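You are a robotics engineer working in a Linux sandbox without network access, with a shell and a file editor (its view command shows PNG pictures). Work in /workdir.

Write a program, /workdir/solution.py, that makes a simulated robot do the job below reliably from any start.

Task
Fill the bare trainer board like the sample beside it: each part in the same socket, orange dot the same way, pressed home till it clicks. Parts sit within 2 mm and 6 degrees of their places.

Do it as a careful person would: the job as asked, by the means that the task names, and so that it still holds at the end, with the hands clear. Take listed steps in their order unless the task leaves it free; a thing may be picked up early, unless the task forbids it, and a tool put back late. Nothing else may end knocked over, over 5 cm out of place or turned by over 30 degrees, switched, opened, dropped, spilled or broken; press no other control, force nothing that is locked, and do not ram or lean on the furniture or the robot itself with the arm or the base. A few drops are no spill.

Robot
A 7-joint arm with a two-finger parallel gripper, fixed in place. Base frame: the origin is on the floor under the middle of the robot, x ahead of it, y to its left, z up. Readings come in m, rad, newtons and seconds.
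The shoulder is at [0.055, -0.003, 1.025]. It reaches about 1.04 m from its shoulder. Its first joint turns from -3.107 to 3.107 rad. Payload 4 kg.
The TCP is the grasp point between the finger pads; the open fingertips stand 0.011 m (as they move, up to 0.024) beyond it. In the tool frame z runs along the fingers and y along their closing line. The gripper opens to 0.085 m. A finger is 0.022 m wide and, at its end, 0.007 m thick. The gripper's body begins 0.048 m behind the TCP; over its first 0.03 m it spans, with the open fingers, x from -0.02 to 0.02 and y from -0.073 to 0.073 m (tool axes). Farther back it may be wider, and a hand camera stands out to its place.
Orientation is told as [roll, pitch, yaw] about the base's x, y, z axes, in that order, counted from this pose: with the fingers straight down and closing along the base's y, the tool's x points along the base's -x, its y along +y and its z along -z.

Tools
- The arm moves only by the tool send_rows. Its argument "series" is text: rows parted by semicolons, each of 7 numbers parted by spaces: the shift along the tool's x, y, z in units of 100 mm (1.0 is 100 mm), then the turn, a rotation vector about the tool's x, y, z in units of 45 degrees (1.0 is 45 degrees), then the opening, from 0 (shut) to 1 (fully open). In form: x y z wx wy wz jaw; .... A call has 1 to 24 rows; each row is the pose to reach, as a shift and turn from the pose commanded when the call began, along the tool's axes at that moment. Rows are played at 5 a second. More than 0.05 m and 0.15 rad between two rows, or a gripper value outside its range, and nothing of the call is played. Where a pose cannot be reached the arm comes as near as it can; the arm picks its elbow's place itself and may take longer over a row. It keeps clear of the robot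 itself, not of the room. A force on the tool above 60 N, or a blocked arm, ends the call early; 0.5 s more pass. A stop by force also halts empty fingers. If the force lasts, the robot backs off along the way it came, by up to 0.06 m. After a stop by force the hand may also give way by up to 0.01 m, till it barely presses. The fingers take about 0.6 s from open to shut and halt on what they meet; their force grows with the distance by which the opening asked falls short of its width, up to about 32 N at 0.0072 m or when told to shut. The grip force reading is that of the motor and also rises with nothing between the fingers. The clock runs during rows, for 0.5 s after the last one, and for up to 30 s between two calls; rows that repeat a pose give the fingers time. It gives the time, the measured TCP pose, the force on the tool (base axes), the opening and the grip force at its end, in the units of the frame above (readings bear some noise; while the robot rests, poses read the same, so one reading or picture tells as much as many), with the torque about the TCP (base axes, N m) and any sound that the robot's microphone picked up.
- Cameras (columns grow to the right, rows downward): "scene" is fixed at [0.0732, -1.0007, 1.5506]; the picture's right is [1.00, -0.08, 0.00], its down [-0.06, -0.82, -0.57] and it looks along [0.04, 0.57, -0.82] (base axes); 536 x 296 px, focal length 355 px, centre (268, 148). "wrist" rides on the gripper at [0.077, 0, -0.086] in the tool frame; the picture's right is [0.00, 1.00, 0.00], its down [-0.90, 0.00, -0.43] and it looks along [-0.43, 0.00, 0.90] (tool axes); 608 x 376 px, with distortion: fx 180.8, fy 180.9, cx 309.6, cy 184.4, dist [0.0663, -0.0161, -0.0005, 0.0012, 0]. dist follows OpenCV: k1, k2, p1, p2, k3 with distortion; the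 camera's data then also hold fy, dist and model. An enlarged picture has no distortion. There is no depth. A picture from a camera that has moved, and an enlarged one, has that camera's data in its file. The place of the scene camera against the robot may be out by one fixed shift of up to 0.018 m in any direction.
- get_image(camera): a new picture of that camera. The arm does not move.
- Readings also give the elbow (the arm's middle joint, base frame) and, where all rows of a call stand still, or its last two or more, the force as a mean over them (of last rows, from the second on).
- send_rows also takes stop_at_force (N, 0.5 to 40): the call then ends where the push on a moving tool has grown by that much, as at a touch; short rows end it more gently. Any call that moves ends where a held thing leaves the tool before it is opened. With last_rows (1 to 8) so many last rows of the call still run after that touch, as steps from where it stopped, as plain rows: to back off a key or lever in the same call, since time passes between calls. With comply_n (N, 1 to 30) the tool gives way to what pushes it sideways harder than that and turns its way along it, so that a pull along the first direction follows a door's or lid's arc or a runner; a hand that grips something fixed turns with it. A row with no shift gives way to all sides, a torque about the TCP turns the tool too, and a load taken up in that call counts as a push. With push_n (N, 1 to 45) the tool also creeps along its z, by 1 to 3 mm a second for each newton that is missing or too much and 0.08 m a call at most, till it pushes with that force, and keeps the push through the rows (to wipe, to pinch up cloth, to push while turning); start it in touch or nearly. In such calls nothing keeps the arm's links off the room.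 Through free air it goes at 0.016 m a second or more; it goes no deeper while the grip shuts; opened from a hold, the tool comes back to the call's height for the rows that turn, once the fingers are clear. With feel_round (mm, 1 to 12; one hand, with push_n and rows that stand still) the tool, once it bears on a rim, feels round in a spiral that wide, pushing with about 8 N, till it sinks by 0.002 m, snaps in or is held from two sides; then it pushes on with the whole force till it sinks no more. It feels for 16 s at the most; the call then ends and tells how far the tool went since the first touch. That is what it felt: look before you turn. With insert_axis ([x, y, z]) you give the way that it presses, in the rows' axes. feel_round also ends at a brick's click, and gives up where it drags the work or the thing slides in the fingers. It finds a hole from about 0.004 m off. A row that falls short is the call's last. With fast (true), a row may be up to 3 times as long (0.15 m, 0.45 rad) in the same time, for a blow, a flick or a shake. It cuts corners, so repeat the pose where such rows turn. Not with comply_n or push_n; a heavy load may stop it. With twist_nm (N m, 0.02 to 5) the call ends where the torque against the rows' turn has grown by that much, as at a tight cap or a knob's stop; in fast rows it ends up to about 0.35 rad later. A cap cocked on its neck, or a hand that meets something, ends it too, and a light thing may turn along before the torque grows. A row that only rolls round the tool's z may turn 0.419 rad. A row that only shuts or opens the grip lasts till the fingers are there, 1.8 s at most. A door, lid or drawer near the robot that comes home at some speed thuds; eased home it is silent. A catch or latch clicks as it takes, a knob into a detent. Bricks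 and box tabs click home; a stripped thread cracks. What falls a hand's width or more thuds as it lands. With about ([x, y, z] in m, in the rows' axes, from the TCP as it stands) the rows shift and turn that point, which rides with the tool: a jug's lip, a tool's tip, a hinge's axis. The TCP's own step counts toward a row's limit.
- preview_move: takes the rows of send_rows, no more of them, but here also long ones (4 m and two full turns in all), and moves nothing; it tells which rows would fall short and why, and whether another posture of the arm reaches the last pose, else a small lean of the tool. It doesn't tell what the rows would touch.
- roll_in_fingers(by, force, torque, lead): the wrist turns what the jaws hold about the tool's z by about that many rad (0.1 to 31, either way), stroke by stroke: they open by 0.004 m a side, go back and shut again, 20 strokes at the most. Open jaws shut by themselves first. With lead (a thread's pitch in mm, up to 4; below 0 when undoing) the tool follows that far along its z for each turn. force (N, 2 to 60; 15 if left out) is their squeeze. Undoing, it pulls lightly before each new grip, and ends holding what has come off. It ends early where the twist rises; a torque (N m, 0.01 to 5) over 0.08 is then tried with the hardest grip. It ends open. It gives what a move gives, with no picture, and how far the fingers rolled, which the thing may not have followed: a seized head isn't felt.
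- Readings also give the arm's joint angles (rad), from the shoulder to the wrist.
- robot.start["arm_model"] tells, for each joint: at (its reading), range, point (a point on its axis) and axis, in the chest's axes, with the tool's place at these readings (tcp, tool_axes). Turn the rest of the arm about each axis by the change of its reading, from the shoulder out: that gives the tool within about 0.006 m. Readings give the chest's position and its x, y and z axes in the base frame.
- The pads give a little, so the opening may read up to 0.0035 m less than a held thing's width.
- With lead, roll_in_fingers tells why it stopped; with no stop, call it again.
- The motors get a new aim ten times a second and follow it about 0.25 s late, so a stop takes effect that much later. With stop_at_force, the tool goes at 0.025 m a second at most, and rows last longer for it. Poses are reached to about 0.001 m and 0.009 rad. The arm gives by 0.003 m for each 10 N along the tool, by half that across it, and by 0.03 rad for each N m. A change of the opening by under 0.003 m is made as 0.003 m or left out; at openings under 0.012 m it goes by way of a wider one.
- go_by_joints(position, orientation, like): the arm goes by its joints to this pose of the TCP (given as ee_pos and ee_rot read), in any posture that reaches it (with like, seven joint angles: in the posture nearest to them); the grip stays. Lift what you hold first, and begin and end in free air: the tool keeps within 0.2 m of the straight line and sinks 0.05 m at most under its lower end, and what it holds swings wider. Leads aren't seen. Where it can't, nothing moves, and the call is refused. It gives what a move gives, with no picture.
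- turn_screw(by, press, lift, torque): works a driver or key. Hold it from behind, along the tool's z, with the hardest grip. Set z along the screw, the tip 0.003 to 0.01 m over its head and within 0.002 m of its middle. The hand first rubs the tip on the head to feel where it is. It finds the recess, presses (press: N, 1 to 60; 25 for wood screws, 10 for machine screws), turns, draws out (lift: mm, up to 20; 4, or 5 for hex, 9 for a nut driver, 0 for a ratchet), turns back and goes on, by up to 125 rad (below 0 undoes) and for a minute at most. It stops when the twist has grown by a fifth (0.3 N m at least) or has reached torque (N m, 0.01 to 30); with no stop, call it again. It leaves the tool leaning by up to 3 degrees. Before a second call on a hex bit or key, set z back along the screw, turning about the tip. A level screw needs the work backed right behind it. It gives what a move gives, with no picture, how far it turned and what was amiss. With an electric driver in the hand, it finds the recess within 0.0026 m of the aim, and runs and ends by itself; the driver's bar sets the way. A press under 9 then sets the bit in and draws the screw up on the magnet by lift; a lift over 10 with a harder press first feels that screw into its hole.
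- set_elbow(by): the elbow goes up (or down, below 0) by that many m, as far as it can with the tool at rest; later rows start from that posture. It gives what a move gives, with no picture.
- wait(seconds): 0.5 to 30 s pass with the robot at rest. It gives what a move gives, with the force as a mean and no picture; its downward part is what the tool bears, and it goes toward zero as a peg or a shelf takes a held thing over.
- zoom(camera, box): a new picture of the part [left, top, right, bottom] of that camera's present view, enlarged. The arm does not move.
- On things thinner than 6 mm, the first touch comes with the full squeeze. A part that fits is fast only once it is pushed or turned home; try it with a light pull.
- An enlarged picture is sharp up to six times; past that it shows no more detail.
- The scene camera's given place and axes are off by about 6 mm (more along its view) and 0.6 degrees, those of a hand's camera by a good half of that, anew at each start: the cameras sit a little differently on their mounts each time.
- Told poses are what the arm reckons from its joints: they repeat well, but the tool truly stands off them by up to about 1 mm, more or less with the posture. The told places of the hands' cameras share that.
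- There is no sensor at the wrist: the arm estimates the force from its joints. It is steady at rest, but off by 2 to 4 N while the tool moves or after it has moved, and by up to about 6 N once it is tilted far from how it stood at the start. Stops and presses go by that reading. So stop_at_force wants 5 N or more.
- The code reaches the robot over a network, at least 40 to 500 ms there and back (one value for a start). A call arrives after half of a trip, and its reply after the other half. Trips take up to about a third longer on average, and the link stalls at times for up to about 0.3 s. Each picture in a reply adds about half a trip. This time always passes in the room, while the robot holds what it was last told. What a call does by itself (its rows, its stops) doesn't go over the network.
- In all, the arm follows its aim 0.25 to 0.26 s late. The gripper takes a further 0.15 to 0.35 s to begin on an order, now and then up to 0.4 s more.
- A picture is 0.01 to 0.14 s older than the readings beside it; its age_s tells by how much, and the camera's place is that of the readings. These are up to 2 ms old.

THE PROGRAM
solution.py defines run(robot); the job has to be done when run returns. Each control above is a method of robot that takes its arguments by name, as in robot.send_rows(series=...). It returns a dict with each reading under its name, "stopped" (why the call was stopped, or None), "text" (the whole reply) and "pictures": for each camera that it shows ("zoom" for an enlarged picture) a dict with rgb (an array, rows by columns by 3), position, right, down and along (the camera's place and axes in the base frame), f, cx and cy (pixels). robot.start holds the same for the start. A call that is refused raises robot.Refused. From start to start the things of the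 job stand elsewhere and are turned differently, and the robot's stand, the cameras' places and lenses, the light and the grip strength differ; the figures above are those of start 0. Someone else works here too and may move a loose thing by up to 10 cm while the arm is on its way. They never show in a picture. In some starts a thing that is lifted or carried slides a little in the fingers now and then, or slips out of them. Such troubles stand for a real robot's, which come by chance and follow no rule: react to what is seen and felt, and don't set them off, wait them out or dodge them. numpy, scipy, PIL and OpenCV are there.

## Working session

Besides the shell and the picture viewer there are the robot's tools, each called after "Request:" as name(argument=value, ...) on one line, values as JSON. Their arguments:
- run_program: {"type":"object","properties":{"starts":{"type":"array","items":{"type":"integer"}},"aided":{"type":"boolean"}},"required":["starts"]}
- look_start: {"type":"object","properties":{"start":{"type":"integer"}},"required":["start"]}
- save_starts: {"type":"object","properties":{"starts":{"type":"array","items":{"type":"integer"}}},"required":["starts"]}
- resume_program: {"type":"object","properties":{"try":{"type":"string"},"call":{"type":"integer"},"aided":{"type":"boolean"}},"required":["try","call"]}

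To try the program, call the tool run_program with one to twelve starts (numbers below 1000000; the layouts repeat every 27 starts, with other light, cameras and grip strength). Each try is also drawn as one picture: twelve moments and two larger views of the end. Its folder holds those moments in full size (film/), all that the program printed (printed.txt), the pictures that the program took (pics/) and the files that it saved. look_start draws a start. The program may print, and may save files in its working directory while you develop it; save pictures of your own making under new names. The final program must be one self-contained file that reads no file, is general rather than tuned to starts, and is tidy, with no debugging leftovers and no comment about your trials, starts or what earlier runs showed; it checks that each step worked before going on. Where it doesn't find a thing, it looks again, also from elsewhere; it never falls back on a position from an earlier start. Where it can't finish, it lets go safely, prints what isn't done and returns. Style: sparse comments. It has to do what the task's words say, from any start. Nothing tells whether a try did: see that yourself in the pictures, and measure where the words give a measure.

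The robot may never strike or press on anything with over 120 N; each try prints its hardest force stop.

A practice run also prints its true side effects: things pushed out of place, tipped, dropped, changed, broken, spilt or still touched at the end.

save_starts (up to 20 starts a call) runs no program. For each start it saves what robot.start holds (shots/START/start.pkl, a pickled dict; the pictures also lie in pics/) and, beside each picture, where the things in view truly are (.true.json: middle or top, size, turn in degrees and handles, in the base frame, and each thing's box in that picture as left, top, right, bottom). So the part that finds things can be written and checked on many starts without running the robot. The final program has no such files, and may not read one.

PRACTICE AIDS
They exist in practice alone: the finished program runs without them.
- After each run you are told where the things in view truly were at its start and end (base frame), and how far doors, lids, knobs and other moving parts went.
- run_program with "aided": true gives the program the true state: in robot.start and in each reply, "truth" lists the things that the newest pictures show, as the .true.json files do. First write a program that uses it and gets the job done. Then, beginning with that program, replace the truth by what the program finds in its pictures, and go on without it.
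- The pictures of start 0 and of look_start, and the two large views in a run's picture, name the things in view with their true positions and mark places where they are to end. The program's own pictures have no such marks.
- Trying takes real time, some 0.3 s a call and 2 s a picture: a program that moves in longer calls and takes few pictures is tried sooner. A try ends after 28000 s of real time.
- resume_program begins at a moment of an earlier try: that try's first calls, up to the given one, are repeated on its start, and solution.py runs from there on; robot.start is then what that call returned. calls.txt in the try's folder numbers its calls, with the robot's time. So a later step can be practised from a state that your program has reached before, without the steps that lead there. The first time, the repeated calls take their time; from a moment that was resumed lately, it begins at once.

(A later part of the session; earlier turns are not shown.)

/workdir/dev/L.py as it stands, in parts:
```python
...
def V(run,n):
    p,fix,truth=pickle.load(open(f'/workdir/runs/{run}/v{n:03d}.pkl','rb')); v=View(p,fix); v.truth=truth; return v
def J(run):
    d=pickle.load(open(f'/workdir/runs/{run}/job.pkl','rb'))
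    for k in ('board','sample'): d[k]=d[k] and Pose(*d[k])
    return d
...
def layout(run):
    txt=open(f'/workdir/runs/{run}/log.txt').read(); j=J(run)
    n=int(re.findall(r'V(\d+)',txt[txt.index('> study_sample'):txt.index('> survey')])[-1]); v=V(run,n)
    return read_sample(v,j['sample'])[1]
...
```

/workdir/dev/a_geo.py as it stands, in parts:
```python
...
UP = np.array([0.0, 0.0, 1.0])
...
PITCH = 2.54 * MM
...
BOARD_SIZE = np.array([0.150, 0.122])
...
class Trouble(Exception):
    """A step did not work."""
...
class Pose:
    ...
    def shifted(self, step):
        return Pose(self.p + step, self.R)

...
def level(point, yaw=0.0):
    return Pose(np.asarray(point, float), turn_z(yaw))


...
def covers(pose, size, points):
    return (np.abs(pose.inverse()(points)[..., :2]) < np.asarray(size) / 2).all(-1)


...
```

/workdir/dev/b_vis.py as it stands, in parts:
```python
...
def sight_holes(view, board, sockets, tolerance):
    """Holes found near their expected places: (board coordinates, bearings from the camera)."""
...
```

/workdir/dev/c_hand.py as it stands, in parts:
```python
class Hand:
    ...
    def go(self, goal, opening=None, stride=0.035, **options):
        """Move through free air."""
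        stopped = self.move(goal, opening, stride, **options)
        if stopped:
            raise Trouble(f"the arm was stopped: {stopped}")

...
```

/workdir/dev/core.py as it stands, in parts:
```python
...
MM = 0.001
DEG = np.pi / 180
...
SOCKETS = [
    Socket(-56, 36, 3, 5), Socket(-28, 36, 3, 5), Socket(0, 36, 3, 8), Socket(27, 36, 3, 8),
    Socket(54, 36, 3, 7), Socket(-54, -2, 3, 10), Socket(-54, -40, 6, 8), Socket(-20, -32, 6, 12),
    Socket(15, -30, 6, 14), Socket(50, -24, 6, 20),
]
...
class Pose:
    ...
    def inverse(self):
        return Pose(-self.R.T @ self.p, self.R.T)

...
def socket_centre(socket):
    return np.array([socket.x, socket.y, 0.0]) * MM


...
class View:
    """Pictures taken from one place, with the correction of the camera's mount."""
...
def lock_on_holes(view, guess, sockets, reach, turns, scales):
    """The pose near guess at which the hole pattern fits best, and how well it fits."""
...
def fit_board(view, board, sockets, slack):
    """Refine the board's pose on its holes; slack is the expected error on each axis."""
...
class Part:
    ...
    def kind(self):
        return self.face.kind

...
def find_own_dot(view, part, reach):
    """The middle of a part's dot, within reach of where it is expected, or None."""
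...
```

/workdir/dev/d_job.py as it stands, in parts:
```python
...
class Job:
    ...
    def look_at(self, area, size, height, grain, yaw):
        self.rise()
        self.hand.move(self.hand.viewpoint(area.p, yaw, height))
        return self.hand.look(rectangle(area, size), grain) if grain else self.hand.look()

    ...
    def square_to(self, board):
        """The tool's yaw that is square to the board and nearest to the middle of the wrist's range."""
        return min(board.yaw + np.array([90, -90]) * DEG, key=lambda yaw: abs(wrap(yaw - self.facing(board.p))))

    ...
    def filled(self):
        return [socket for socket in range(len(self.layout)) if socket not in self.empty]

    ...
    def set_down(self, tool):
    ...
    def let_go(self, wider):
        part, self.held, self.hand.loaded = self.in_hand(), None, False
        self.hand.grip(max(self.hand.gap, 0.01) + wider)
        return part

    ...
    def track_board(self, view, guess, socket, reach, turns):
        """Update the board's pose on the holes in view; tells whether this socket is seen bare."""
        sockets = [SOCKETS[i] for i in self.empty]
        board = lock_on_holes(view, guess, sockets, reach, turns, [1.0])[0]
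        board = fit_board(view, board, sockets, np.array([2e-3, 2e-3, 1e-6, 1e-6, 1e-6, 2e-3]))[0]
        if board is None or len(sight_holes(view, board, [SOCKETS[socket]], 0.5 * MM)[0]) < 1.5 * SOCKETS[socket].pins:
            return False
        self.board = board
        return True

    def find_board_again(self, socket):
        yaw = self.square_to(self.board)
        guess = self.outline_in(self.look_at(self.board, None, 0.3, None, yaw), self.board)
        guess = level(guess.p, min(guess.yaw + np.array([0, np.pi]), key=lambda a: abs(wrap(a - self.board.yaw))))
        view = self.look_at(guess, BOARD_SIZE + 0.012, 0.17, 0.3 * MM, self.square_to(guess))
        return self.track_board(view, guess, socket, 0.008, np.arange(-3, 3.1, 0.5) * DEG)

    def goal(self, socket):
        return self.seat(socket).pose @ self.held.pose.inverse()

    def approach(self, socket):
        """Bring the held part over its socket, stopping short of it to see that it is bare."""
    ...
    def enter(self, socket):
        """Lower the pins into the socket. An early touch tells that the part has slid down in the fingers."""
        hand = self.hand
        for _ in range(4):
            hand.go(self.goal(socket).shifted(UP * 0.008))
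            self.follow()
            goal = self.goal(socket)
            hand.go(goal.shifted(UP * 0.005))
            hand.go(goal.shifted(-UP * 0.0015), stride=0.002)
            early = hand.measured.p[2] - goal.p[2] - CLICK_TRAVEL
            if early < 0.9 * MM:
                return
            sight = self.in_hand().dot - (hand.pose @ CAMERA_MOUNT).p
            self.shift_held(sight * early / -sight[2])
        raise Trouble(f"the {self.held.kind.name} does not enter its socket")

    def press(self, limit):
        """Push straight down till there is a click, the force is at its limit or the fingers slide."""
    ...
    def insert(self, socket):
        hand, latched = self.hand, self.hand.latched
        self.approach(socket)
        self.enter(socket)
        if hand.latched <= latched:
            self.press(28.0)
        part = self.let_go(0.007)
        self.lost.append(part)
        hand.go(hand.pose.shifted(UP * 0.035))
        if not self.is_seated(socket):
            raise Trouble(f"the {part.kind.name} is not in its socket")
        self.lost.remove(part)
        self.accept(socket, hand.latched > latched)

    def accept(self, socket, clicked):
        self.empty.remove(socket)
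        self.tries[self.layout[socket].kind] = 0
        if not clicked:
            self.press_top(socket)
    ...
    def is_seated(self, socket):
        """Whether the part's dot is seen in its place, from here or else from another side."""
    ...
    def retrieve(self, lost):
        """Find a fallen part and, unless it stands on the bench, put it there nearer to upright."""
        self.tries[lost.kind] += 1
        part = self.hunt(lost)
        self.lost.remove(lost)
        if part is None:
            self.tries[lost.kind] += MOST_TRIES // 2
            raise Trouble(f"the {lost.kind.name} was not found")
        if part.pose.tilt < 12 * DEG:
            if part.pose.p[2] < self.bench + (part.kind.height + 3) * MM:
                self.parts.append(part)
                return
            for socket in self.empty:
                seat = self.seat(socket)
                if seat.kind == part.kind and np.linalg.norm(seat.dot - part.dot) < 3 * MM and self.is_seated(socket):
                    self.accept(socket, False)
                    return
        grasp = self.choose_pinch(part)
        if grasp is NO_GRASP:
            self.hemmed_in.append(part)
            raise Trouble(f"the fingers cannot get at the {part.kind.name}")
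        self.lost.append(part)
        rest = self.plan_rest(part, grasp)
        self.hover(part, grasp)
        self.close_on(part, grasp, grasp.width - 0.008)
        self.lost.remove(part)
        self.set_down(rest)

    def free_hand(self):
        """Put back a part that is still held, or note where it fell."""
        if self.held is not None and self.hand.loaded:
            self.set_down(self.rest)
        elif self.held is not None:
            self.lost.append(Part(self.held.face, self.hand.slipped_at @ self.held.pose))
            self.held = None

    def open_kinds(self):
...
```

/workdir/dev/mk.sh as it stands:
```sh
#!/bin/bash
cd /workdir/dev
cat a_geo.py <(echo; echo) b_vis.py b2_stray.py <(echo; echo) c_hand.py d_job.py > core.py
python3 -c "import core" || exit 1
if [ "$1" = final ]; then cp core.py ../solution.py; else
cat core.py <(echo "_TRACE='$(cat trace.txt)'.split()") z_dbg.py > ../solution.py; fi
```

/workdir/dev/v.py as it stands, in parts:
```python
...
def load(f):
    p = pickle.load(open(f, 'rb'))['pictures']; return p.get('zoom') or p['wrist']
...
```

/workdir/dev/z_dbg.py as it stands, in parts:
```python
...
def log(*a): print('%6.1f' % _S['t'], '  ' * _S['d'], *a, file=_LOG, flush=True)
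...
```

```bash
cd /workdir/dev; cat > t18.py <<'E'
from L import *
import json,glob
r='019_start14'; j=J('020_start14'); L=layout('020_start14')
calls=[l.split() for l in open(f'../runs/{r}/calls.txt')]
z=[c for c in calls if c[-1] in('zoom','get_image')]
fs=sorted(glob.glob(f'../runs/{r}/pics/*.json'))[-len(z):]
def pic(f):
    d=json.load(open(f)); d['rgb']=cv2.imread(f[:-4]+'png')[...,::-1]; return d
groups={}
last=None
for c,f in zip(z,fs):
    n=int(c[0])
    if last is None or n!=last+1: k=(n,c[1])
    groups.setdefault(k,[]).append(f); last=n
board=j['board']; print(board.p*1e3, board.yaw/DEG)
for k,g in groups.items():
    if not 345<float(k[1])<450: continue
    v=View([pic(f) for f in g],j['fix']); out=[]
    for i,p in enumerate(L):
        seat=Part(p.face,board@p.pose)
        if i not in (2,3,4): continue
        d=find_own_dot(v,seat,4*MM)
        if d is not None: out.append('%s %s'%(p.kind.name[:5],board.R.T@(d-seat.dot)*1e3))
    print(k,len(g),v.tool.p*1e3,*out)
    if k[0]==303:
        for empty in ([3,9],):
            sockets=[SOCKETS[i] for i in empty]
            b,s=lock_on_holes(v,board,sockets,0.003,[0.0],[1.0]); print(' lock',board.inverse()(b.p)*1e3,s)
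            b2,h,_=fit_board(v,b,sockets,np.array([2e-3, 2e-3, 1e-6, 1e-6, 1e-6, 2e-3])); print(' fit',board.inverse()(b2.p)*1e3,(b2.yaw-board.yaw)/DEG,len(h), 'socket',(b2(socket_centre(SOCKETS[3]))-board(socket_centre(SOCKETS[3])))*1e3)
E
python3 t18.py
```

```text
[  42.2  -485.75  781.9 ] -0.048110199355441696
(276, '350.8') 1 [  42.65 -429.56  828.09]
(279, '353.3') 1 [  41.57 -449.01  814.08]
(283, '356.8') 1 [  42.46 -448.96  816.45]
(291, '367.0') 1 [  41.65 -449.1   840.71] relay [ 0.13 -0.1   0.  ]
(293, '369.8') 1 [ 339.54 -506.78  847.65]
(296, '374.5') 1 [ 362.68 -547.82  810.16]
(300, '379.3') 1 [ 361.82 -547.89  788.26]
(303, '384.7') 1 [  68.32 -429.47  827.22] relay [ 0.1   0.11 -0.  ] oscil [ 0.1  -0.07  0.  ]
 lock [0.6 3.  0. ] 0.08015501
 fit [-0.03  2.56  0.  ] 0.059094570175787516 18 socket [-0.06  2.59  0.  ]
(306, '387.1') 1 [  69.16 -447.08  814.62] relay [0.06 0.05 0.  ] oscil [ 0.07 -0.16 -0.  ]
(313, '395.9') 1 [  69.06 -446.18  838.69] relay [ 0.03  0.14 -0.  ] switc [ 0.03  0.11 -0.  ] oscil [ 0.02  0.01 -0.  ]
(315, '398.5') 1 [  23.25 -430.35  845.14] switc [-0.11  0.34 -0.  ]
(317, '402.9') 1 [ 113.87 -429.12  846.21] switc [-0.14  0.49 -0.  ] oscil [-0.15  0.4   0.  ]
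(319, '408.2') 2 [  70.3  -516.9   924.69] relay [0.11 0.24 0.  ] switc [ 0.11  0.27 -0.  ] oscil [0.15 0.15 0.  ]
(322, '410.0') 2 [  67.55 -376.38  925.13] relay [-0.76  0.48 -0.  ] switc [-0.74  0.4   0.  ] oscil [-0.66  0.33 -0.  ]
(326, '416.9') 2 [  67.22 -377.93  924.79] relay [-0.6  -0.05  0.  ] switc [-0.62 -0.09 -0.  ] oscil [-0.66 -0.19 -0.  ]
(329, '418.9') 2 [  70.25 -516.78  924.72] relay [-0.08 -0.02 -0.  ] switc [-0.05 -0.01 -0.  ] oscil [-0.1  -0.18 -0.  ]
(333, '425.9') 1 [  71.42 -517.39  854.78] relay [-0.06  0.59 -0.  ] switc [ 0.02  0.55 -0.  ] oscil [0.1  0.43 0.  ]
(335, '427.8') 1 [  67.18 -376.31  856.13] relay [-0.52  0.41  0.  ] switc [-0.42  0.41 -0.  ] oscil [-0.33  0.34 -0.  ]
(338, '434.6') 1 [  67.15 -377.59  854.89] relay [-0.47 -0.12  0.  ] switc [-0.46 -0.13 -0.  ] oscil [-0.41 -0.25 -0.  ]
(340, '436.2') 2 [  71.11 -516.78  855.05] relay [ 0.2   0.04 -0.  ] switc [0.22 0.03 0.  ] oscil [ 0.27 -0.08  0.  ]
(343, '443.5') 1 [  24.49 -430.37  845.84] switc [-0.18  0.11 -0.  ]
(345, '447.9') 1 [ 112.7  -428.74  845.85] switc [-0.22  0.2   0.  ]
```

```bash
cd /workdir/dev; mkdir -p old3; cp a_geo.py b_vis.py b2_stray.py c_hand.py d_job.py old3/; python3 - <<'E'
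def sub(fn,a,b):
    s=open(fn).read(); assert s.count(a)==1,(fn,a,s.count(a)); open(fn,'w').write(s.replace(a,b))
F='d_job.py'
sub(F,'''        sockets = [SOCKETS[i] for i in self.empty]
        board = lock_on_holes(view, guess, sockets, reach, turns, [1.0])[0]
''','''        sockets = [SOCKETS[i] for i in self.empty]
        lock = lock_on_holes(view, guess, sockets, reach, turns, [1.0])[0]

        def support(board):
            seats = [Part(self.layout[i].face, board @ self.layout[i].pose) for i in self.filled()]
            dots = sum(find_own_dot(view, seat, PITCH / 2) is not None for seat in seats)
            holes = len(sight_holes(view, board, sockets, 0.8 * MM)[0])
            return 5 * dots + holes - 2 * np.linalg.norm(board.p - guess.p) / PITCH

        # A row of holes fits nearly as well whole pitches off.
        pitches = round(reach / PITCH)
        board = max((lock @ level([0.0, n * PITCH, 0.0]) for n in range(-pitches, pitches + 1)), key=support)
''')
sub(F,'''        view = self.look_at(guess, BOARD_SIZE + 0.012, 0.17, 0.3 * MM, self.square_to(guess))
        return self.track_board''','''        view = self.look_at(guess, BOARD_SIZE + 0.012, 0.18, 0.2 * MM, self.square_to(guess))
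        return self.track_board''')
sub(F,'''    def goal(self, socket):''','''    def has_clicked(self):
        """Whether one more part has clicked home; lifting it would take the board along."""
        return self.hand.latched > len(self.filled())

    def goal(self, socket):''')
sub(F,'if early < 0.9 * MM:','if early < 0.9 * MM or self.has_clicked():')
sub(F,'''        hand, latched = self.hand, self.hand.latched
        self.approach(socket)
        self.enter(socket)
        if hand.latched <= latched:
            self.press(28.0)
        part = self.let_go(0.007)
        self.lost.append(part)
        hand.go(hand.pose.shifted(UP * 0.035))
        if not self.is_seated(socket):
            raise Trouble(f"the {part.kind.name} is not in its socket")
        self.lost.remove(part)
        self.accept(socket, hand.latched > latched)

    def accept(self, socket, clicked):
        self.empty.remove(socket)
''','''        self.approach(socket)
        self.enter(socket)
        if not self.has_clicked():
            self.press(28.0)
        part = self.let_go(0.007)
        self.lost.append(part)
        self.hand.go(self.hand.pose.shifted(UP * 0.035))
        if not (self.is_seated(socket) or self.has_clicked()):
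            raise Trouble(f"the {part.kind.name} is not in its socket")
        self.lost.remove(part)
        self.accept(socket)

    def accept(self, socket):
        clicked = self.has_clicked()
        self.empty.remove(socket)
''')
sub(F,'''        if part.pose.tilt < 12 * DEG:
            if part.pose.p[2] < self.bench + (part.kind.height + 3) * MM:
                self.parts.append(part)
                return
            for socket in self.empty:
                seat = self.seat(socket)
                if seat.kind == part.kind and np.linalg.norm(seat.dot - part.dot) < 3 * MM and self.is_seated(socket):
                    self.accept(socket, False)
                    return
''','''        if part.pose.tilt < 12 * DEG and part.pose.p[2] < self.bench + (part.kind.height + 3) * MM:
            self.parts.append(part)
            return
        for socket in self.empty:
            seat = self.seat(socket)
            if seat.kind == part.kind and np.linalg.norm(seat.centre - part.centre) < 6 * MM:
                if self.has_clicked() or self.is_seated(socket):
                    self.accept(socket)
                    return
''')
sub(F,'''        """Put back a part that is still held, or note where it fell."""
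        if self.held is not None and self.hand.loaded:
            self.set_down(self.rest)
        elif self.held is not None:
            self.lost.append(Part(self.held.face, self.hand.slipped_at @ self.held.pose))
            self.held = None
''','''        """Put back a part that is still held, or note where it is left."""
        if self.held is None:
            return
        if not self.hand.loaded:
            self.lost.append(Part(self.held.face, self.hand.slipped_at @ self.held.pose))
            self.held = None
        elif self.has_clicked() and covers(self.board, BOARD_SIZE, self.hand.pose.p):
            self.lost.append(self.let_go(0.007))
        else:
            self.set_down(self.rest)
''')
E
./mk.sh final; cat > t19.py <<'E'
from L import *
import glob,re,sys,time
class FakeHand: pass
def job_for(r):
    j=J(r); job=Job.__new__(Job); job.layout=layout(r); job.bench=j['bench']; job.board=j['board']; return job
old=lock_on_holes
worst=0
for r in sys.argv[1:]:
    job=job_for(r); txt=open(f'../runs/{r}/log.txt').read(); job.empty=list(range(10)); b0=job.board; out=[]
    for m in re.finditer(r'> track_board V(\d+) P\(.*?\) (\d) 0.003',txt):
        v=V(r,int(m[1])); s=int(m[2])
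        if s not in job.empty: continue
        res=[]
        for dy in (0,2.5,-2.5):
            job.board=b0; t=time.time(); ok=job.track_board(v,b0@level([0,dy*MM,0]),s,0.003,[0.0]); res.append((b0.inverse()(job.board(socket_centre(SOCKETS[s])))-socket_centre(SOCKETS[s]))[1]*1e3 if ok else np.nan)
        out.append('/'.join('%.1f'%x for x in res)); job.empty.remove(s)
    print(r,*out,'%.1fs'%(time.time()-t))
E
python3 t19.py 017_start5{4,5,6,8} 017_start6{0,2,3,4,5,6} 020_start14; cat >> t18.py <<'E'
job=Job.__new__(Job); job.layout=L; job.board=board; job.empty=[3,9]
v=View([pic(f) for f in groups[303,'384.7']],j['fix']); print('NEW',job.track_board(v,board,3,0.003,[0.0]),board.inverse()(job.board.p)*1e3)
E
python3 t18.py | tail -1
```

```text
017_start54 0.2/0.2/0.2 0.2/0.2/0.2 0.5/0.5/0.5 0.3/0.3/0.3 0.2/0.2/0.2 0.2/0.2/0.2 -0.2/-0.2/-0.2 -0.1/-0.1/-0.1 0.2/0.2/0.2 0.0/0.0/0.0 0.2s
017_start55 -0.2/-0.2/-0.2 -0.0/-0.0/-0.0 0.2/0.2/0.2 -0.3/-0.3/-0.3 0.0/0.0/0.0 -0.2/-0.2/-0.2 -0.4/-0.4/-0.4 0.1/0.1/0.1 -0.0/-0.0/-0.0 0.0/0.0/-0.0 0.3s
017_start56 0.7/0.7/0.7 0.6/0.6/0.6 0.7/0.7/0.7 0.4/0.4/0.4 0.5/0.5/0.5 0.8/0.8/0.8 0.2/0.2/0.2 0.6/0.6/0.6 0.4/0.4/0.4 -0.0/-0.0/-0.0 0.2s
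017_start58 0.4/0.4/0.4 0.3/2.9/0.3 0.3/0.3/0.3 0.3/0.3/0.3 0.1/0.1/0.1 0.6/0.6/0.6 -0.1/-0.1/-0.1 -0.0/-0.0/-0.0 0.3/0.3/0.3 -0.0/0.0/-0.0 0.2s
017_start60 0.2/0.2/0.2 0.1/0.1/0.1 -0.0/-0.0/-0.0 0.1/0.1/0.1 -0.1/-0.1/-0.1 0.1/0.1/0.1 -0.1/-0.1/-0.1 -0.2/-0.2/-0.2 -0.0/-0.0/-0.0 0.0/0.0/0.0 0.3s
017_start62 0.4/0.4/0.4 0.2/0.2/0.2 0.3/0.3/0.3 0.3/0.3/0.3 0.1/0.1/0.1 0.1/0.1/0.1 -0.1/-0.1/-0.1 -0.2/-0.2/-0.2 -0.0/-0.0/-0.0 0.0/0.0/0.0 0.3s
017_start63 0.4/0.4/0.4 0.3/0.3/0.3 0.3/0.3/0.3 0.3/0.3/0.3 0.5/0.5/0.5 0.2/0.2/0.2 0.6/0.6/0.6 0.2/0.2/0.2 0.2/0.2/0.2 0.0/0.0/0.0 0.4s
017_start64 0.7/0.7/0.7 0.6/0.6/0.6 0.5/0.5/0.5 0.5/0.5/0.5 0.6/0.6/0.6 0.2/0.2/0.2 0.6/0.6/0.6 -0.1/-0.1/-0.1 0.3/0.3/0.3 -0.0/0.0/0.0 0.2s
017_start65 1.2/1.2/-1.4 0.6/0.6/0.6 0.7/0.7/0.7 0.5/0.5/0.5 0.5/0.5/0.5 0.4/0.4/0.4 0.5/0.5/0.5 0.6/0.6/0.6 0.5/0.5/0.5 -0.0/-0.0/0.0 0.2s
017_start66 0.1/0.1/0.1 -0.4/-0.4/-0.4 0.2/0.2/0.2 -0.2/-0.2/-0.2 0.5/0.5/0.5 0.4/0.4/0.4 0.4/0.4/0.4 0.1/0.1/0.1 0.2/0.2/0.2 -0.0/-0.0/0.0 0.2s
020_start14 0.1/0.1/-2.4 0.1/0.1/0.1 0.1/0.1/0.1 0.1/0.1/0.1 -0.2/-0.2/-0.2 -0.0/-0.0/-0.0 0.1/0.1/0.1 0.2/0.2/0.2 0.3/0.3/0.3 0.0/0.0/0.0 0.2s
NEW True [-0.03  0.02  0.  ]
```

```bash
cd /workdir/dev; cp core.py final2.py; ./mk.sh; cat > chk.py <<'E'
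from L import *
import glob,sys,re
for d in sorted(glob.glob(f'../runs/{sys.argv[1]}_*')):
    r=d.split('/')[-1]; vs=sorted(glob.glob(d+'/v*.pkl')); first={}
    for fn in vs[:8]:
        for t in pickle.load(open(fn,'rb'))[2] or []: first.setdefault(t['name'],t)
    T=pickle.load(open(vs[-1],'rb'))[2]; b=[t for t in T if 'bare' in t['name']][0]
    txt=open(d+'/log.txt').read()
    F=[np.linalg.norm(eval(m)) for m in re.findall(r' F (\[.*?\])',txt)]
    lat=[np.linalg.norm(eval(m)[:2]) for m in re.findall(r' F (\[.*?\])',txt)]
    print(r,'board moved',(np.array(b['centre'])-first[b['name']]['centre'])*1e3,'maxF %.0f lat %.0f'%(max(F),max(lat)),'seatF',txt.count('< is_seated False'),'again',txt.count('> find_board_again'),'ptop',txt.count('> press_top'),'regrasp',txt.count('> plan_rest'),re.findall('TROUBLE (.*)',txt),re.findall('clicks \d+',txt))
E
python3 chk.py 017 2>/dev/null | cut -c1-150
```

```text
017_start54 board moved [0. 0. 0.] maxF 26 lat 12 seatF 0 again 0 ptop 0 regrasp 0 [] ['clicks 10']
017_start55 board moved [0. 0. 0.] maxF 25 lat 9 seatF 0 again 0 ptop 0 regrasp 0 ['the digit display has moved'] ['clicks 10']
017_start56 board moved [0. 0. 0.] maxF 24 lat 9 seatF 0 again 0 ptop 0 regrasp 0 [] ['clicks 10']
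017_start58 board moved [0. 0. 0.] maxF 21 lat 8 seatF 0 again 0 ptop 0 regrasp 0 [] ['clicks 10']
017_start60 board moved [0. 0. 0.] maxF 24 lat 9 seatF 0 again 0 ptop 0 regrasp 0 ['the black chip has moved'] ['clicks 10']
017_start62 board moved [0. 0. 0.] maxF 24 lat 9 seatF 0 again 0 ptop 0 regrasp 0 [] ['clicks 10']
017_start63 board moved [0. 0. 0.] maxF 23 lat 10 seatF 0 again 0 ptop 1 regrasp 0 ['the arm was stopped: the part slipped out', 'the arm was stopped:
017_start64 board moved [0. 0. 0.] maxF 25 lat 9 seatF 0 again 0 ptop 0 regrasp 0 [] ['clicks 10']
017_start65 board moved [0. 0. 0.] maxF 29 lat 11 seatF 0 again 0 ptop 0 regrasp 0 [] ['clicks 10']
017_start66 board moved [0. 0. 0.] maxF 24 lat 9 seatF 0 again 0 ptop 0 regrasp 0 ['the digit display has moved'] ['clicks 10']
```

Request:
run_program(starts=[41,42,43,44,45,46,47,48,49,50], aided=true)

```text
start 41: the program ran to its end; ended at 503 s after 329 calls; force stops 0; side effects: none; picture: runs/021_start41/film.png
truly, at the start (base frame, m): white ceramic chip middle [0.171, -0.475, 0.766], turned 30.0 degrees; purple boot chip middle [0.242, -0.473, 0.766], turned 51.0 degrees; black carrier chip middle [0.167, -0.585, 0.766], turned 80.0 degrees; battery module middle [0.256, -0.523, 0.767], turned 39.0 degrees; lamp bar middle [0.146, -0.686, 0.767], turned 82.0 degrees; clock oscillator middle [0.255, -0.394, 0.767], turned -64.0 degrees; switch block middle [0.362, -0.548, 0.767], turned -68.0 degrees; tape relay middle [0.14, -0.387, 0.767], turned -28.0 degrees; digit display middle [0.252, -0.578, 0.767], turned 108.0 degrees; digit display middle [0.322, -0.557, 0.767], turned 165.0 degrees; finished sample board middle [-0.133, -0.465, 0.776], turned 174.0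 degrees; bare trainer board middle [0.04, -0.485, 0.771], turned 180.0 degrees; flux brush middle [0.04, -0.619, 0.766], turned -180.0 degrees; dead logic chip middle [-0.07, -0.645, 0.768], turned 175.0 degrees; dead logic chip middle [-0.09, -0.647, 0.768], turned -179.0 degrees; scrap tray middle [-0.09, -0.645, 0.77], turned 180.0 degrees
truly, at the end (base frame, m): white ceramic chip middle [0.092, -0.509, 0.784], turned 180.0 degrees; purple boot chip middle [0.057, -0.515, 0.784], turned 180.0 degrees; black carrier chip middle [0.022, -0.517, 0.784], turned 180.0 degrees; battery module middle [-0.012, -0.525, 0.785], turned 180.0 degrees; lamp bar middle [-0.012, -0.487, 0.785], turned 180.0 degrees; clock oscillator middle [0.096, -0.449, 0.785], turned 180.0 degrees; switch block middle [0.069, -0.449, 0.785], turned 180.0 degrees; tape relay middle [0.042, -0.449, 0.785], turned 180.0 degrees; digit display middle [-0.014, -0.449, 0.785], turned 180.0 degrees; digit display middle [0.014, -0.449, 0.785], turned 180.0 degrees; bare trainer board middle [0.04, -0.485, 0.771], turned -180.0 degrees; finished sample board middle [-0.133, -0.465, 0.776], turned 174.0 degrees; flux brush middle [0.04, -0.619, 0.766], turned -180.0 degrees; scrap tray middle [-0.09, -0.645, 0.77], turned 180.0 degrees; glass dish middle [-0.19, -0.66, 0.772], turned 180.0 degrees; adapter board middle [-0.13, -0.73, 0.765], turned -172.0 degrees
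Done: all parts are in place and have clicked home.

start 42: the program ran to its end; ended at 389 s after 323 calls; force stops 0; side effects: none; picture: runs/021_start42/film.png
truly, at the start (base frame, m): white ceramic chip middle [0.175, -0.533, 0.766], turned 112.0 degrees; purple boot chip middle [0.222, -0.456, 0.766], turned -115.0 degrees; black carrier chip middle [0.377, -0.611, 0.766], turned -69.0 degrees; battery module middle [0.33, -0.542, 0.767], turned -138.0 degrees; lamp bar middle [0.167, -0.613, 0.767], turned -151.0 degrees; clock oscillator middle [0.016, -0.444, 0.767], turned 112.0 degrees; switch block middle [0.19, -0.742, 0.767], turned -78.0 degrees; tape relay middle [0.253, -0.538, 0.767], turned 53.0 degrees; digit display middle [0.176, -0.471, 0.767], turned -145.0 degrees; digit display middle [0.188, -0.684, 0.767], turned 178.0 degrees; bare trainer board middle [0.04, -0.535, 0.771], turned 180.0 degrees; flux brush middle [0.04, -0.669, 0.766], turned 180.0 degrees; finished sample board middle [-0.141, -0.532, 0.776], turned 172.0 degrees; dead logic chip middle [-0.07, -0.695, 0.768], turned 175.0 degrees; dead logic chip middle [-0.09, -0.697, 0.768], turned -179.0 degrees; scrap tray middle [-0.09, -0.695, 0.77], turned 180.0 degrees
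truly, at the end (base frame, m): white ceramic chip middle [0.092, -0.559, 0.784], turned -180.0 degrees; purple boot chip middle [0.057, -0.565, 0.784], turned 180.0 degrees; black carrier chip middle [0.022, -0.567, 0.784], turned 180.0 degrees; battery module middle [-0.012, -0.575, 0.785], turned -180.0 degrees; lamp bar middle [-0.012, -0.537, 0.785], turned -180.0 degrees; clock oscillator middle [0.096, -0.499, 0.785], turned 180.0 degrees; switch block middle [0.069, -0.499, 0.785], turned -180.0 degrees; tape relay middle [0.042, -0.499, 0.785], turned 180.0 degrees; digit display middle [-0.014, -0.499, 0.785], turned 180.0 degrees; digit display middle [0.014, -0.499, 0.785], turned 180.0 degrees; bare trainer board middle [0.04, -0.535, 0.771], turned 180.0 degrees; flux brush middle [0.04, -0.669, 0.766], turned 180.0 degrees; finished sample board middle [-0.141, -0.532, 0.776], turned 172.0 degrees; scrap tray middle [-0.09, -0.695, 0.77], turned 180.0 degrees; glass dish middle [-0.19, -0.71, 0.772], turned 180.0 degrees; adapter board middle [-0.13, -0.78, 0.765], turned -172.0 degrees
truly, parts that move: supply output key slides from 0 (shut) to 2 (open) mm: -0 at the start, -0 to -0 on the way, -0 at the end; voltage dial turns from 0 (shut) to 270 (open) degrees: 0 at the start, 0 to 0 on the way, 0 at the end
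Done: all parts are in place and have clicked home.

start 43: the program ran to its end; ended at 412 s after 325 calls; force stops 0; side effects: none; picture: runs/021_start43/film.png
truly, at the start (base frame, m): white ceramic chip middle [0.177, -0.476, 0.766], turned -66.0 degrees; purple boot chip middle [0.247, -0.733, 0.766], turned -115.0 degrees; black carrier chip middle [0.321, -0.445, 0.766], turned -30.0 degrees; battery module middle [0.181, -0.636, 0.767], turned 156.0 degrees; lamp bar middle [0.101, -0.617, 0.767], turned -49.0 degrees; switch block middle [0.177, -0.517, 0.767], turned -92.0 degrees; tape relay middle [0.214, -0.561, 0.767], turned 48.0 degrees; digit display middle [0.1, -0.566, 0.767], turned 15.0 degrees; digit display middle [0.255, -0.528, 0.767], turned -112.0 degrees
truly, at the end (base frame, m): white ceramic chip middle [0.042, -0.559, 0.784], turned -180.0 degrees; purple boot chip middle [0.007, -0.565, 0.784], turned -180.0 degrees; black carrier chip middle [-0.028, -0.567, 0.784], turned -180.0 degrees; battery module middle [-0.062, -0.575, 0.785], turned -180.0 degrees; lamp bar middle [-0.062, -0.537, 0.785], turned -179.0 degrees; clock oscillator middle [0.046, -0.499, 0.785], turned -180.0 degrees; switch block middle [0.019, -0.499, 0.785], turned -180.0 degrees; tape relay middle [-0.008, -0.499, 0.785], turned -180.0 degrees; digit display middle [-0.064, -0.499, 0.785], turned -180.0 degrees; digit display middle [-0.036, -0.499, 0.785], turned -180.0 degrees; bare trainer board middle [-0.01, -0.535, 0.771], turned -180.0 degrees; flux brush middle [-0.01, -0.669, 0.766], turned 180.0 degrees; finished sample board middle [-0.205, -0.537, 0.776], turned 179.0 degrees; dead logic chip middle [-0.12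, -0.695, 0.768], turned 175.0 degrees; dead logic chip middle [-0.14, -0.697, 0.768], turned -179.0 degrees; scrap tray middle [-0.14, -0.695, 0.77], turned 180.0 degrees
Done: all parts are in place and have clicked home.

start 44: the program ran to its end; ended at 426 s after 333 calls; force stops 0; side effects: none; picture: runs/021_start44/film.png
truly, at the start (base frame, m): white ceramic chip middle [0.32, -0.591, 0.766], turned 177.0 degrees; purple boot chip middle [0.372, -0.494, 0.766], turned -14.0 degrees; black carrier chip middle [0.398, -0.65, 0.766], turned 97.0 degrees; battery module middle [0.311, -0.501, 0.767], turned 102.0 degrees; lamp bar middle [0.189, -0.705, 0.767], turned 121.0 degrees; clock oscillator middle [0.268, -0.681, 0.767], turned -39.0 degrees; switch block middle [0.478, -0.566, 0.767], turned -43.0 degrees; tape relay middle [0.241, -0.435, 0.767], turned 40.0 degrees; digit display middle [0.264, -0.485, 0.767], turned 63.0 degrees; digit display middle [0.185, -0.437, 0.767], turned -118.0 degrees; finished sample board middle [-0.046, -0.545, 0.776], turned 172.0 degrees; glass dish middle [-0.09, -0.71, 0.772], turned 180.0 degrees; dead logic chip middle [-0.01, -0.699, 0.768], turned -173.0 degrees; bare trainer board middle [0.14, -0.535, 0.771], turned 180.0 degrees; dead logic chip middle [0.01, -0.697, 0.768], turned -179.0 degrees; scrap tray middle [0.01, -0.695, 0.77], turned 180.0 degrees
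truly, at the end (base frame, m): white ceramic chip middle [0.192, -0.559, 0.784], turned 180.0 degrees; purple boot chip middle [0.157, -0.565, 0.784], turned 180.0 degrees; black carrier chip middle [0.122, -0.567, 0.784], turned 180.0 degrees; battery module middle [0.088, -0.575, 0.785], turned 180.0 degrees; lamp bar middle [0.088, -0.537, 0.785], turned 180.0 degrees; clock oscillator middle [0.196, -0.499, 0.785], turned -180.0 degrees; switch block middle [0.169, -0.499, 0.785], turned 180.0 degrees; tape relay middle [0.142, -0.499, 0.785], turned 180.0 degrees; digit display middle [0.086, -0.499, 0.785], turned 180.0 degrees; digit display middle [0.114, -0.499, 0.785], turned 180.0 degrees; bare trainer board middle [0.14, -0.535, 0.771], turned 180.0 degrees; flux brush middle [0.14, -0.669, 0.766], turned -180.0 degrees; finished sample board middle [-0.046, -0.545, 0.776], turned 172.0 degrees; dead logic chip middle [0.03, -0.695, 0.768], turned 175.0 degrees; dead logic chip middle [0.01, -0.697, 0.768], turned -179.0 degrees; scrap tray middle [0.01, -0.695, 0.77], turned 180.0 degrees
Done: all parts are in place and have clicked home.

start 45: the program ran to its end; ended at 423 s after 244 calls; force stops 0; side effects: trainer digit is still touched; picture: runs/021_start45/film.png
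truly, at the start (base frame, m): white ceramic chip middle [0.667, -0.257, 0.766], turned -140.0 degrees; purple boot chip middle [0.467, -0.318, 0.766], turned 35.0 degrees; black carrier chip middle [0.508, -0.226, 0.766], turned 60.0 degrees; battery module middle [0.654, -0.463, 0.767], turned -102.0 degrees; lamp bar middle [0.632, -0.357, 0.767], turned -30.0 degrees; clock oscillator middle [0.561, -0.189, 0.767], turned -135.0 degrees; switch block middle [0.335, -0.359, 0.767], turned 100.0 degrees; tape relay middle [0.52, -0.312, 0.767], turned 178.0 degrees; digit display middle [0.56, -0.1, 0.767], turned 85.0 degrees; digit display middle [0.506, -0.368, 0.767], turned 146.0 degrees; bare trainer board middle [0.407, -0.421, 0.771], turned -135.0 degrees; finished sample board middle [0.28, -0.547, 0.776], turned -139.0 degrees; flux brush middle [0.501, -0.515, 0.766], turned -135.0 degrees; dead logic chip middle [0.442, -0.612, 0.768], turned -140.0 degrees; dead logic chip middle [0.429, -0.627, 0.768], turned -134.0 degrees; scrap tray middle [0.428, -0.626, 0.77], turned -135.0 degrees
truly, at the end (base frame, m): white ceramic chip middle [0.461, -0.401, 0.784], turned -135.0 degrees; purple boot chip middle [0.44, -0.43, 0.784], turned -135.0 degrees; black carrier chip middle [0.417, -0.456, 0.784], turned -135.0 degrees; battery module middle [0.654, -0.463, 0.767], turned -102.0 degrees; lamp bar middle [0.371, -0.459, 0.785], turned -135.0 degrees; clock oscillator middle [0.561, -0.189, 0.767], turned -135.0 degrees; switch block middle [0.402, -0.375, 0.785], turned -135.0 degrees; tape relay middle [0.52, -0.312, 0.767], turned 178.0 degrees; digit display middle [0.56, -0.1, 0.767], turned 85.0 degrees; digit display middle [0.343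, -0.433, 0.785], turned -135.0 degrees; debug probe middle [0.724, -0.305, 0.764], turned -135.0 degrees; cream debug wire middle [0.825, -0.286, 0.782]; blue debug wire middle [0.826, -0.289, 0.78]; green debug wire middle [0.826, -0.291, 0.785]; purple debug wire middle [0.827, -0.293, 0.778]; bare trainer board middle [0.407, -0.421, 0.771], turned -135.0 degrees
truly, parts that move: voltage dial turns from 0 (shut) to 270 (open) degrees: 0 at the start, 0 to 0 on the way, 0 at the end
Traceback (most recent call last):
  File "solution.py", line 1392, in fit
    self.pick(part, grasp)
    ~~~~~~~~~^^^^^^^^^^^^^
  File "solution.py", line 1536, in g
    try: r = f(self, *a, **k)
             ~^^^^^^^^^^^^^^^
  File "solution.py", line 1188, in pick
    self.parts.remove(part)
    ~~~~~~~~~~~~~~~~~^^^^^^
ValueError: list.remove(x): x not in list

start 46: the program ran to its end; ended at 572 s after 321 calls; force stops 0; side effects: none; picture: runs/021_start46/film.png
truly, at the start (base frame, m): white ceramic chip middle [0.241, -0.576, 0.766], turned -99.0 degrees; purple boot chip middle [0.315, -0.408, 0.766], turned 84.0 degrees; black carrier chip middle [0.184, -0.691, 0.766], turned -7.0 degrees; battery module middle [0.12, -0.504, 0.767], turned 38.0 degrees; lamp bar middle [0.145, -0.638, 0.767], turned 110.0 degrees; clock oscillator middle [0.157, -0.573, 0.767], turned 28.0 degrees; switch block middle [0.051, -0.58, 0.767], turned 27.0 degrees; tape relay middle [0.206, -0.481, 0.767], turned 118.0 degrees; digit display middle [0.328, -0.492, 0.767], turned -170.0 degrees; digit display middle [0.264, -0.491, 0.767], turned -159.0 degrees; bare trainer board middle [-0.01, -0.485, 0.771], turned 180.0 degrees; flux brush middle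 [-0.01, -0.619, 0.766], turned 180.0 degrees; finished sample board middle [-0.191, -0.457, 0.776], turned 180.0 degrees; dead logic chip middle [-0.12, -0.645, 0.768], turned 175.0 degrees; dead logic chip middle [-0.14, -0.647, 0.768], turned -179.0 degrees; scrap tray middle [-0.14, -0.645, 0.77], turned 180.0 degrees
truly, at the end (base frame, m): white ceramic chip middle [0.042, -0.509, 0.784], turned -180.0 degrees; purple boot chip middle [0.007, -0.515, 0.784], turned -180.0 degrees; black carrier chip middle [-0.028, -0.517, 0.784], turned 180.0 degrees; battery module middle [-0.062, -0.525, 0.785], turned 180.0 degrees; lamp bar middle [-0.062, -0.487, 0.785], turned -180.0 degrees; clock oscillator middle [0.046, -0.449, 0.785], turned -180.0 degrees; switch block middle [0.019, -0.449, 0.785], turned -180.0 degrees; tape relay middle [-0.008, -0.449, 0.785], turned 180.0 degrees; digit display middle [-0.064, -0.449, 0.785], turned 180.0 degrees; digit display middle [-0.036, -0.449, 0.785], turned -179.0 degrees; bare trainer board middle [-0.01, -0.485, 0.771], turned 180.0 degrees; flux brush middle [-0.01, -0.619, 0.766], turned 180.0 degrees; finished sample board middle [-0.191, -0.457, 0.776], turned 180.0 degrees; scrap tray middle [-0.14, -0.645, 0.77], turned 180.0 degrees; glass dish middle [-0.24, -0.66, 0.772], turned 180.0 degrees; red power plug middle [0.205, -0.73, 0.764], turned 180.0 degrees
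truly, parts that move: voltage dial turns from 0 (shut) to 270 (open) degrees: 0 at the start, 0 to 0 on the way, 0 at the end
Done: all parts are in place and have clicked home.

start 47: the program ran to its end; ended at 429 s after 321 calls; force stops 0; side effects: none; picture: runs/021_start47/film.png
truly, at the start (base frame, m): white ceramic chip middle [0.34, -0.489, 0.766], turned 110.0 degrees; purple boot chip middle [0.309, -0.582, 0.766], turned 132.0 degrees; black carrier chip middle [0.413, -0.463, 0.766], turned 138.0 degrees; battery module middle [0.496, -0.445, 0.767], turned -56.0 degrees; lamp bar middle [0.447, -0.587, 0.767], turned -150.0 degrees; clock oscillator middle [0.155, -0.441, 0.767], turned 101.0 degrees; switch block middle [0.384, -0.597, 0.767], turned -166.0 degrees; tape relay middle [0.34, -0.712, 0.767], turned 135.0 degrees; digit display middle [0.247, -0.441, 0.767], turned 79.0 degrees; digit display middle [0.299, -0.446, 0.767], turned 76.0 degrees
truly, at the end (base frame, m): white ceramic chip middle [0.242, -0.559, 0.784], turned -180.0 degrees; purple boot chip middle [0.207, -0.565, 0.784], turned -180.0 degrees; black carrier chip middle [0.172, -0.567, 0.784], turned -180.0 degrees; battery module middle [0.138, -0.575, 0.785], turned -180.0 degrees; lamp bar middle [0.138, -0.537, 0.785], turned -180.0 degrees; clock oscillator middle [0.246, -0.499, 0.785], turned -180.0 degrees; switch block middle [0.219, -0.499, 0.785], turned -180.0 degrees; tape relay middle [0.192, -0.499, 0.785], turned -180.0 degrees; digit display middle [0.136, -0.499, 0.785], turned -180.0 degrees; digit display middle [0.164, -0.499, 0.785], turned 180.0 degrees; bare trainer board middle [0.19, -0.535, 0.771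], turned -180.0 degrees; flux brush middle [0.19, -0.669, 0.766], turned -180.0 degrees; finished sample board middle [0.013, -0.527, 0.776], turned 174.0 degrees; scrap tray middle [0.06, -0.695, 0.77], turned 180.0 degrees; glass dish middle [-0.04, -0.71, 0.772], turned 180.0 degrees; red power plug middle [0.405, -0.78, 0.764], turned -180.0 degrees
truly, parts that move: voltage dial turns from 0 (shut) to 270 (open) degrees: 0 at the start, 0 to 0 on the way, 0 at the end
Done: all parts are in place and have clicked home.

start 48: the program ran to its end; ended at 429 s after 326 calls; force stops 0; side effects: none; picture: runs/021_start48/film.png
truly, at the start (base frame, m): white ceramic chip middle [0.197, -0.611, 0.766], turned 163.0 degrees; purple boot chip middle [0.239, -0.538, 0.766], turned -38.0 degrees; black carrier chip middle [0.31, -0.521, 0.766], turned 109.0 degrees; battery module middle [0.152, -0.554, 0.767], turned 171.0 degrees; lamp bar middle [0.277, -0.661, 0.767], turned -169.0 degrees; clock oscillator middle [0.257, -0.584, 0.767], turned 174.0 degrees; switch block middle [0.262, -0.473, 0.767], turned -11.0 degrees; tape relay middle [0.23, -0.67, 0.767], turned -83.0 degrees; digit display middle [0.383, -0.495, 0.767], turned 150.0 degrees; digit display middle [0.188, -0.54, 0.767], turned -57.0 degrees; bare trainer board middle [0.04, -0.535, 0.771], turned 180.0 degrees
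truly, at the end (base frame, m): white ceramic chip middle [0.092, -0.559, 0.784], turned 180.0 degrees; purple boot chip middle [0.057, -0.565, 0.784], turned 180.0 degrees; black carrier chip middle [0.022, -0.567, 0.784], turned 180.0 degrees; battery module middle [-0.012, -0.575, 0.785], turned -180.0 degrees; lamp bar middle [-0.012, -0.537, 0.785], turned 180.0 degrees; clock oscillator middle [0.096, -0.499, 0.785], turned -180.0 degrees; switch block middle [0.069, -0.499, 0.785], turned 180.0 degrees; tape relay middle [0.042, -0.499, 0.785], turned 180.0 degrees; digit display middle [0.014, -0.499, 0.785], turned 180.0 degrees; digit display middle [-0.014, -0.499, 0.785], turned 180.0 degrees; bare trainer board middle [0.04, -0.535, 0.771], turned -180.0 degrees; flux brush middle [0.04, -0.669, 0.766], turned -180.0 degrees; finished sample board middle [-0.147, -0.535, 0.776], turned -176.0 degrees; scrap tray middle [-0.09, -0.695, 0.77], turned 180.0 degrees; red power plug middle [0.255, -0.78, 0.764], turned -180.0 degrees; debug probe middle [0.346, -0.678, 0.764], turned 180.0 degrees
Done: all parts are in place and have clicked home.

start 49: the program ran to its end; ended at 460 s after 341 calls; force stops 0; side effects: none; picture: runs/021_start49/film.png
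truly, at the start (base frame, m): white ceramic chip middle [0.181, -0.579, 0.766], turned 24.0 degrees; purple boot chip middle [0.151, -0.487, 0.766], turned -63.0 degrees; black carrier chip middle [0.108, -0.388, 0.766], turned 121.0 degrees; battery module middle [0.231, -0.644, 0.767], turned -103.0 degrees; lamp bar middle [0.282, -0.569, 0.767], turned 144.0 degrees; clock oscillator middle [0.204, -0.473, 0.767], turned -39.0 degrees; switch block middle [0.254, -0.41, 0.767], turned 162.0 degrees; tape relay middle [0.148, -0.668, 0.767], turned -149.0 degrees; digit display middle [0.237, -0.544, 0.767], turned -147.0 degrees; digit display middle [0.315, -0.444, 0.767], turned 130.0 degrees; bare trainer board middle [0.04, -0.485, 0.771], turned 180.0 degrees; flux brush middle [0.04, -0.619, 0.766], turned -180.0 degrees; finished sample board middle [-0.15, -0.473, 0.776], turned 178.0 degrees; dead logic chip middle [-0.07, -0.645, 0.768], turned 175.0 degrees; dead logic chip middle [-0.09, -0.647, 0.768], turned -179.0 degrees; scrap tray middle [-0.09, -0.645, 0.77], turned 180.0 degrees
truly, at the end (base frame, m): white ceramic chip middle [0.092, -0.509, 0.784], turned 180.0 degrees; purple boot chip middle [0.057, -0.515, 0.784], turned -180.0 degrees; black carrier chip middle [0.022, -0.517, 0.784], turned 180.0 degrees; battery module middle [-0.012, -0.526, 0.785], turned 180.0 degrees; lamp bar middle [-0.012, -0.487, 0.785], turned -180.0 degrees; clock oscillator middle [0.096, -0.449, 0.785], turned 180.0 degrees; switch block middle [0.069, -0.449, 0.785], turned 180.0 degrees; tape relay middle [0.042, -0.449, 0.785], turned -180.0 degrees; digit display middle [0.014, -0.449, 0.785], turned -180.0 degrees; digit display middle [-0.014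, -0.449, 0.785], turned -180.0 degrees; bare trainer board middle [0.04, -0.485, 0.771], turned -180.0 degrees; flux brush middle [0.04, -0.619, 0.766], turned -180.0 degrees; finished sample board middle [-0.15, -0.473, 0.776], turned 178.0 degrees; scrap tray middle [-0.09, -0.645, 0.77], turned 180.0 degrees; glass dish middle [-0.19, -0.66, 0.772], turned 180.0 degrees; adapter board middle [-0.13, -0.73, 0.765], turned -172.0 degrees
truly, parts that move: supply output key slides from 0 (shut) to 2 (open) mm: -0 at the start, -0 to -0 on the way, -0 at the end
Done: all parts are in place and have clicked home.

start 50: the program ran to its end; ended at 406 s after 325 calls; force stops 0; side effects: none; picture: runs/021_start50/film.png
truly, at the start (base frame, m): white ceramic chip middle [0.318, -0.424, 0.766], turned -118.0 degrees; purple boot chip middle [0.298, -0.548, 0.766], turned 104.0 degrees; black carrier chip middle [0.222, -0.564, 0.766], turned 97.0 degrees; battery module middle [0.206, -0.399, 0.767], turned 96.0 degrees; lamp bar middle [0.24, -0.648, 0.767], turned 36.0 degrees; clock oscillator middle [0.147, -0.359, 0.767], turned 92.0 degrees; switch block middle [0.207, -0.445, 0.767], turned 161.0 degrees; tape relay middle [0.257, -0.463, 0.767], turned 96.0 degrees; digit display middle [0.2, -0.604, 0.767], turned -172.0 degrees; digit display middle [0.34, -0.375, 0.767], turned -100.0 degrees; bare trainer board middle [0.09, -0.485, 0.771], turned 180.0 degrees; debug probe middle [0.396, -0.628, 0.764], turned 180.0 degrees
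truly, at the end (base frame, m): white ceramic chip middle [0.142, -0.509, 0.784], turned -180.0 degrees; purple boot chip middle [0.107, -0.515, 0.784], turned -180.0 degrees; black carrier chip middle [0.072, -0.517, 0.784], turned -180.0 degrees; battery module middle [0.038, -0.525, 0.785], turned -180.0 degrees; lamp bar middle [0.038, -0.487, 0.785], turned -179.0 degrees; clock oscillator middle [0.146, -0.449, 0.785], turned -179.0 degrees; switch block middle [0.119, -0.449, 0.785], turned 180.0 degrees; tape relay middle [0.092, -0.449, 0.785], turned -180.0 degrees; digit display middle [0.036, -0.449, 0.785], turned -180.0 degrees; digit display middle [0.064, -0.449, 0.785], turned -180.0 degrees; bare trainer board middle [0.09, -0.485, 0.771], turned -180.0 degrees; finished sample board middle [-0.084, -0.473, 0.776], turned 179.0 degrees; flux brush middle [0.09, -0.619, 0.766], turned 180.0 degrees; dead logic chip middle [-0.02, -0.645, 0.768], turned 175.0 degrees; dead logic chip middle [-0.04, -0.647, 0.768], turned -179.0 degrees; scrap tray middle [-0.04, -0.645, 0.77], turned 180.0 degrees
Done: all parts are in place and have clicked home.
```

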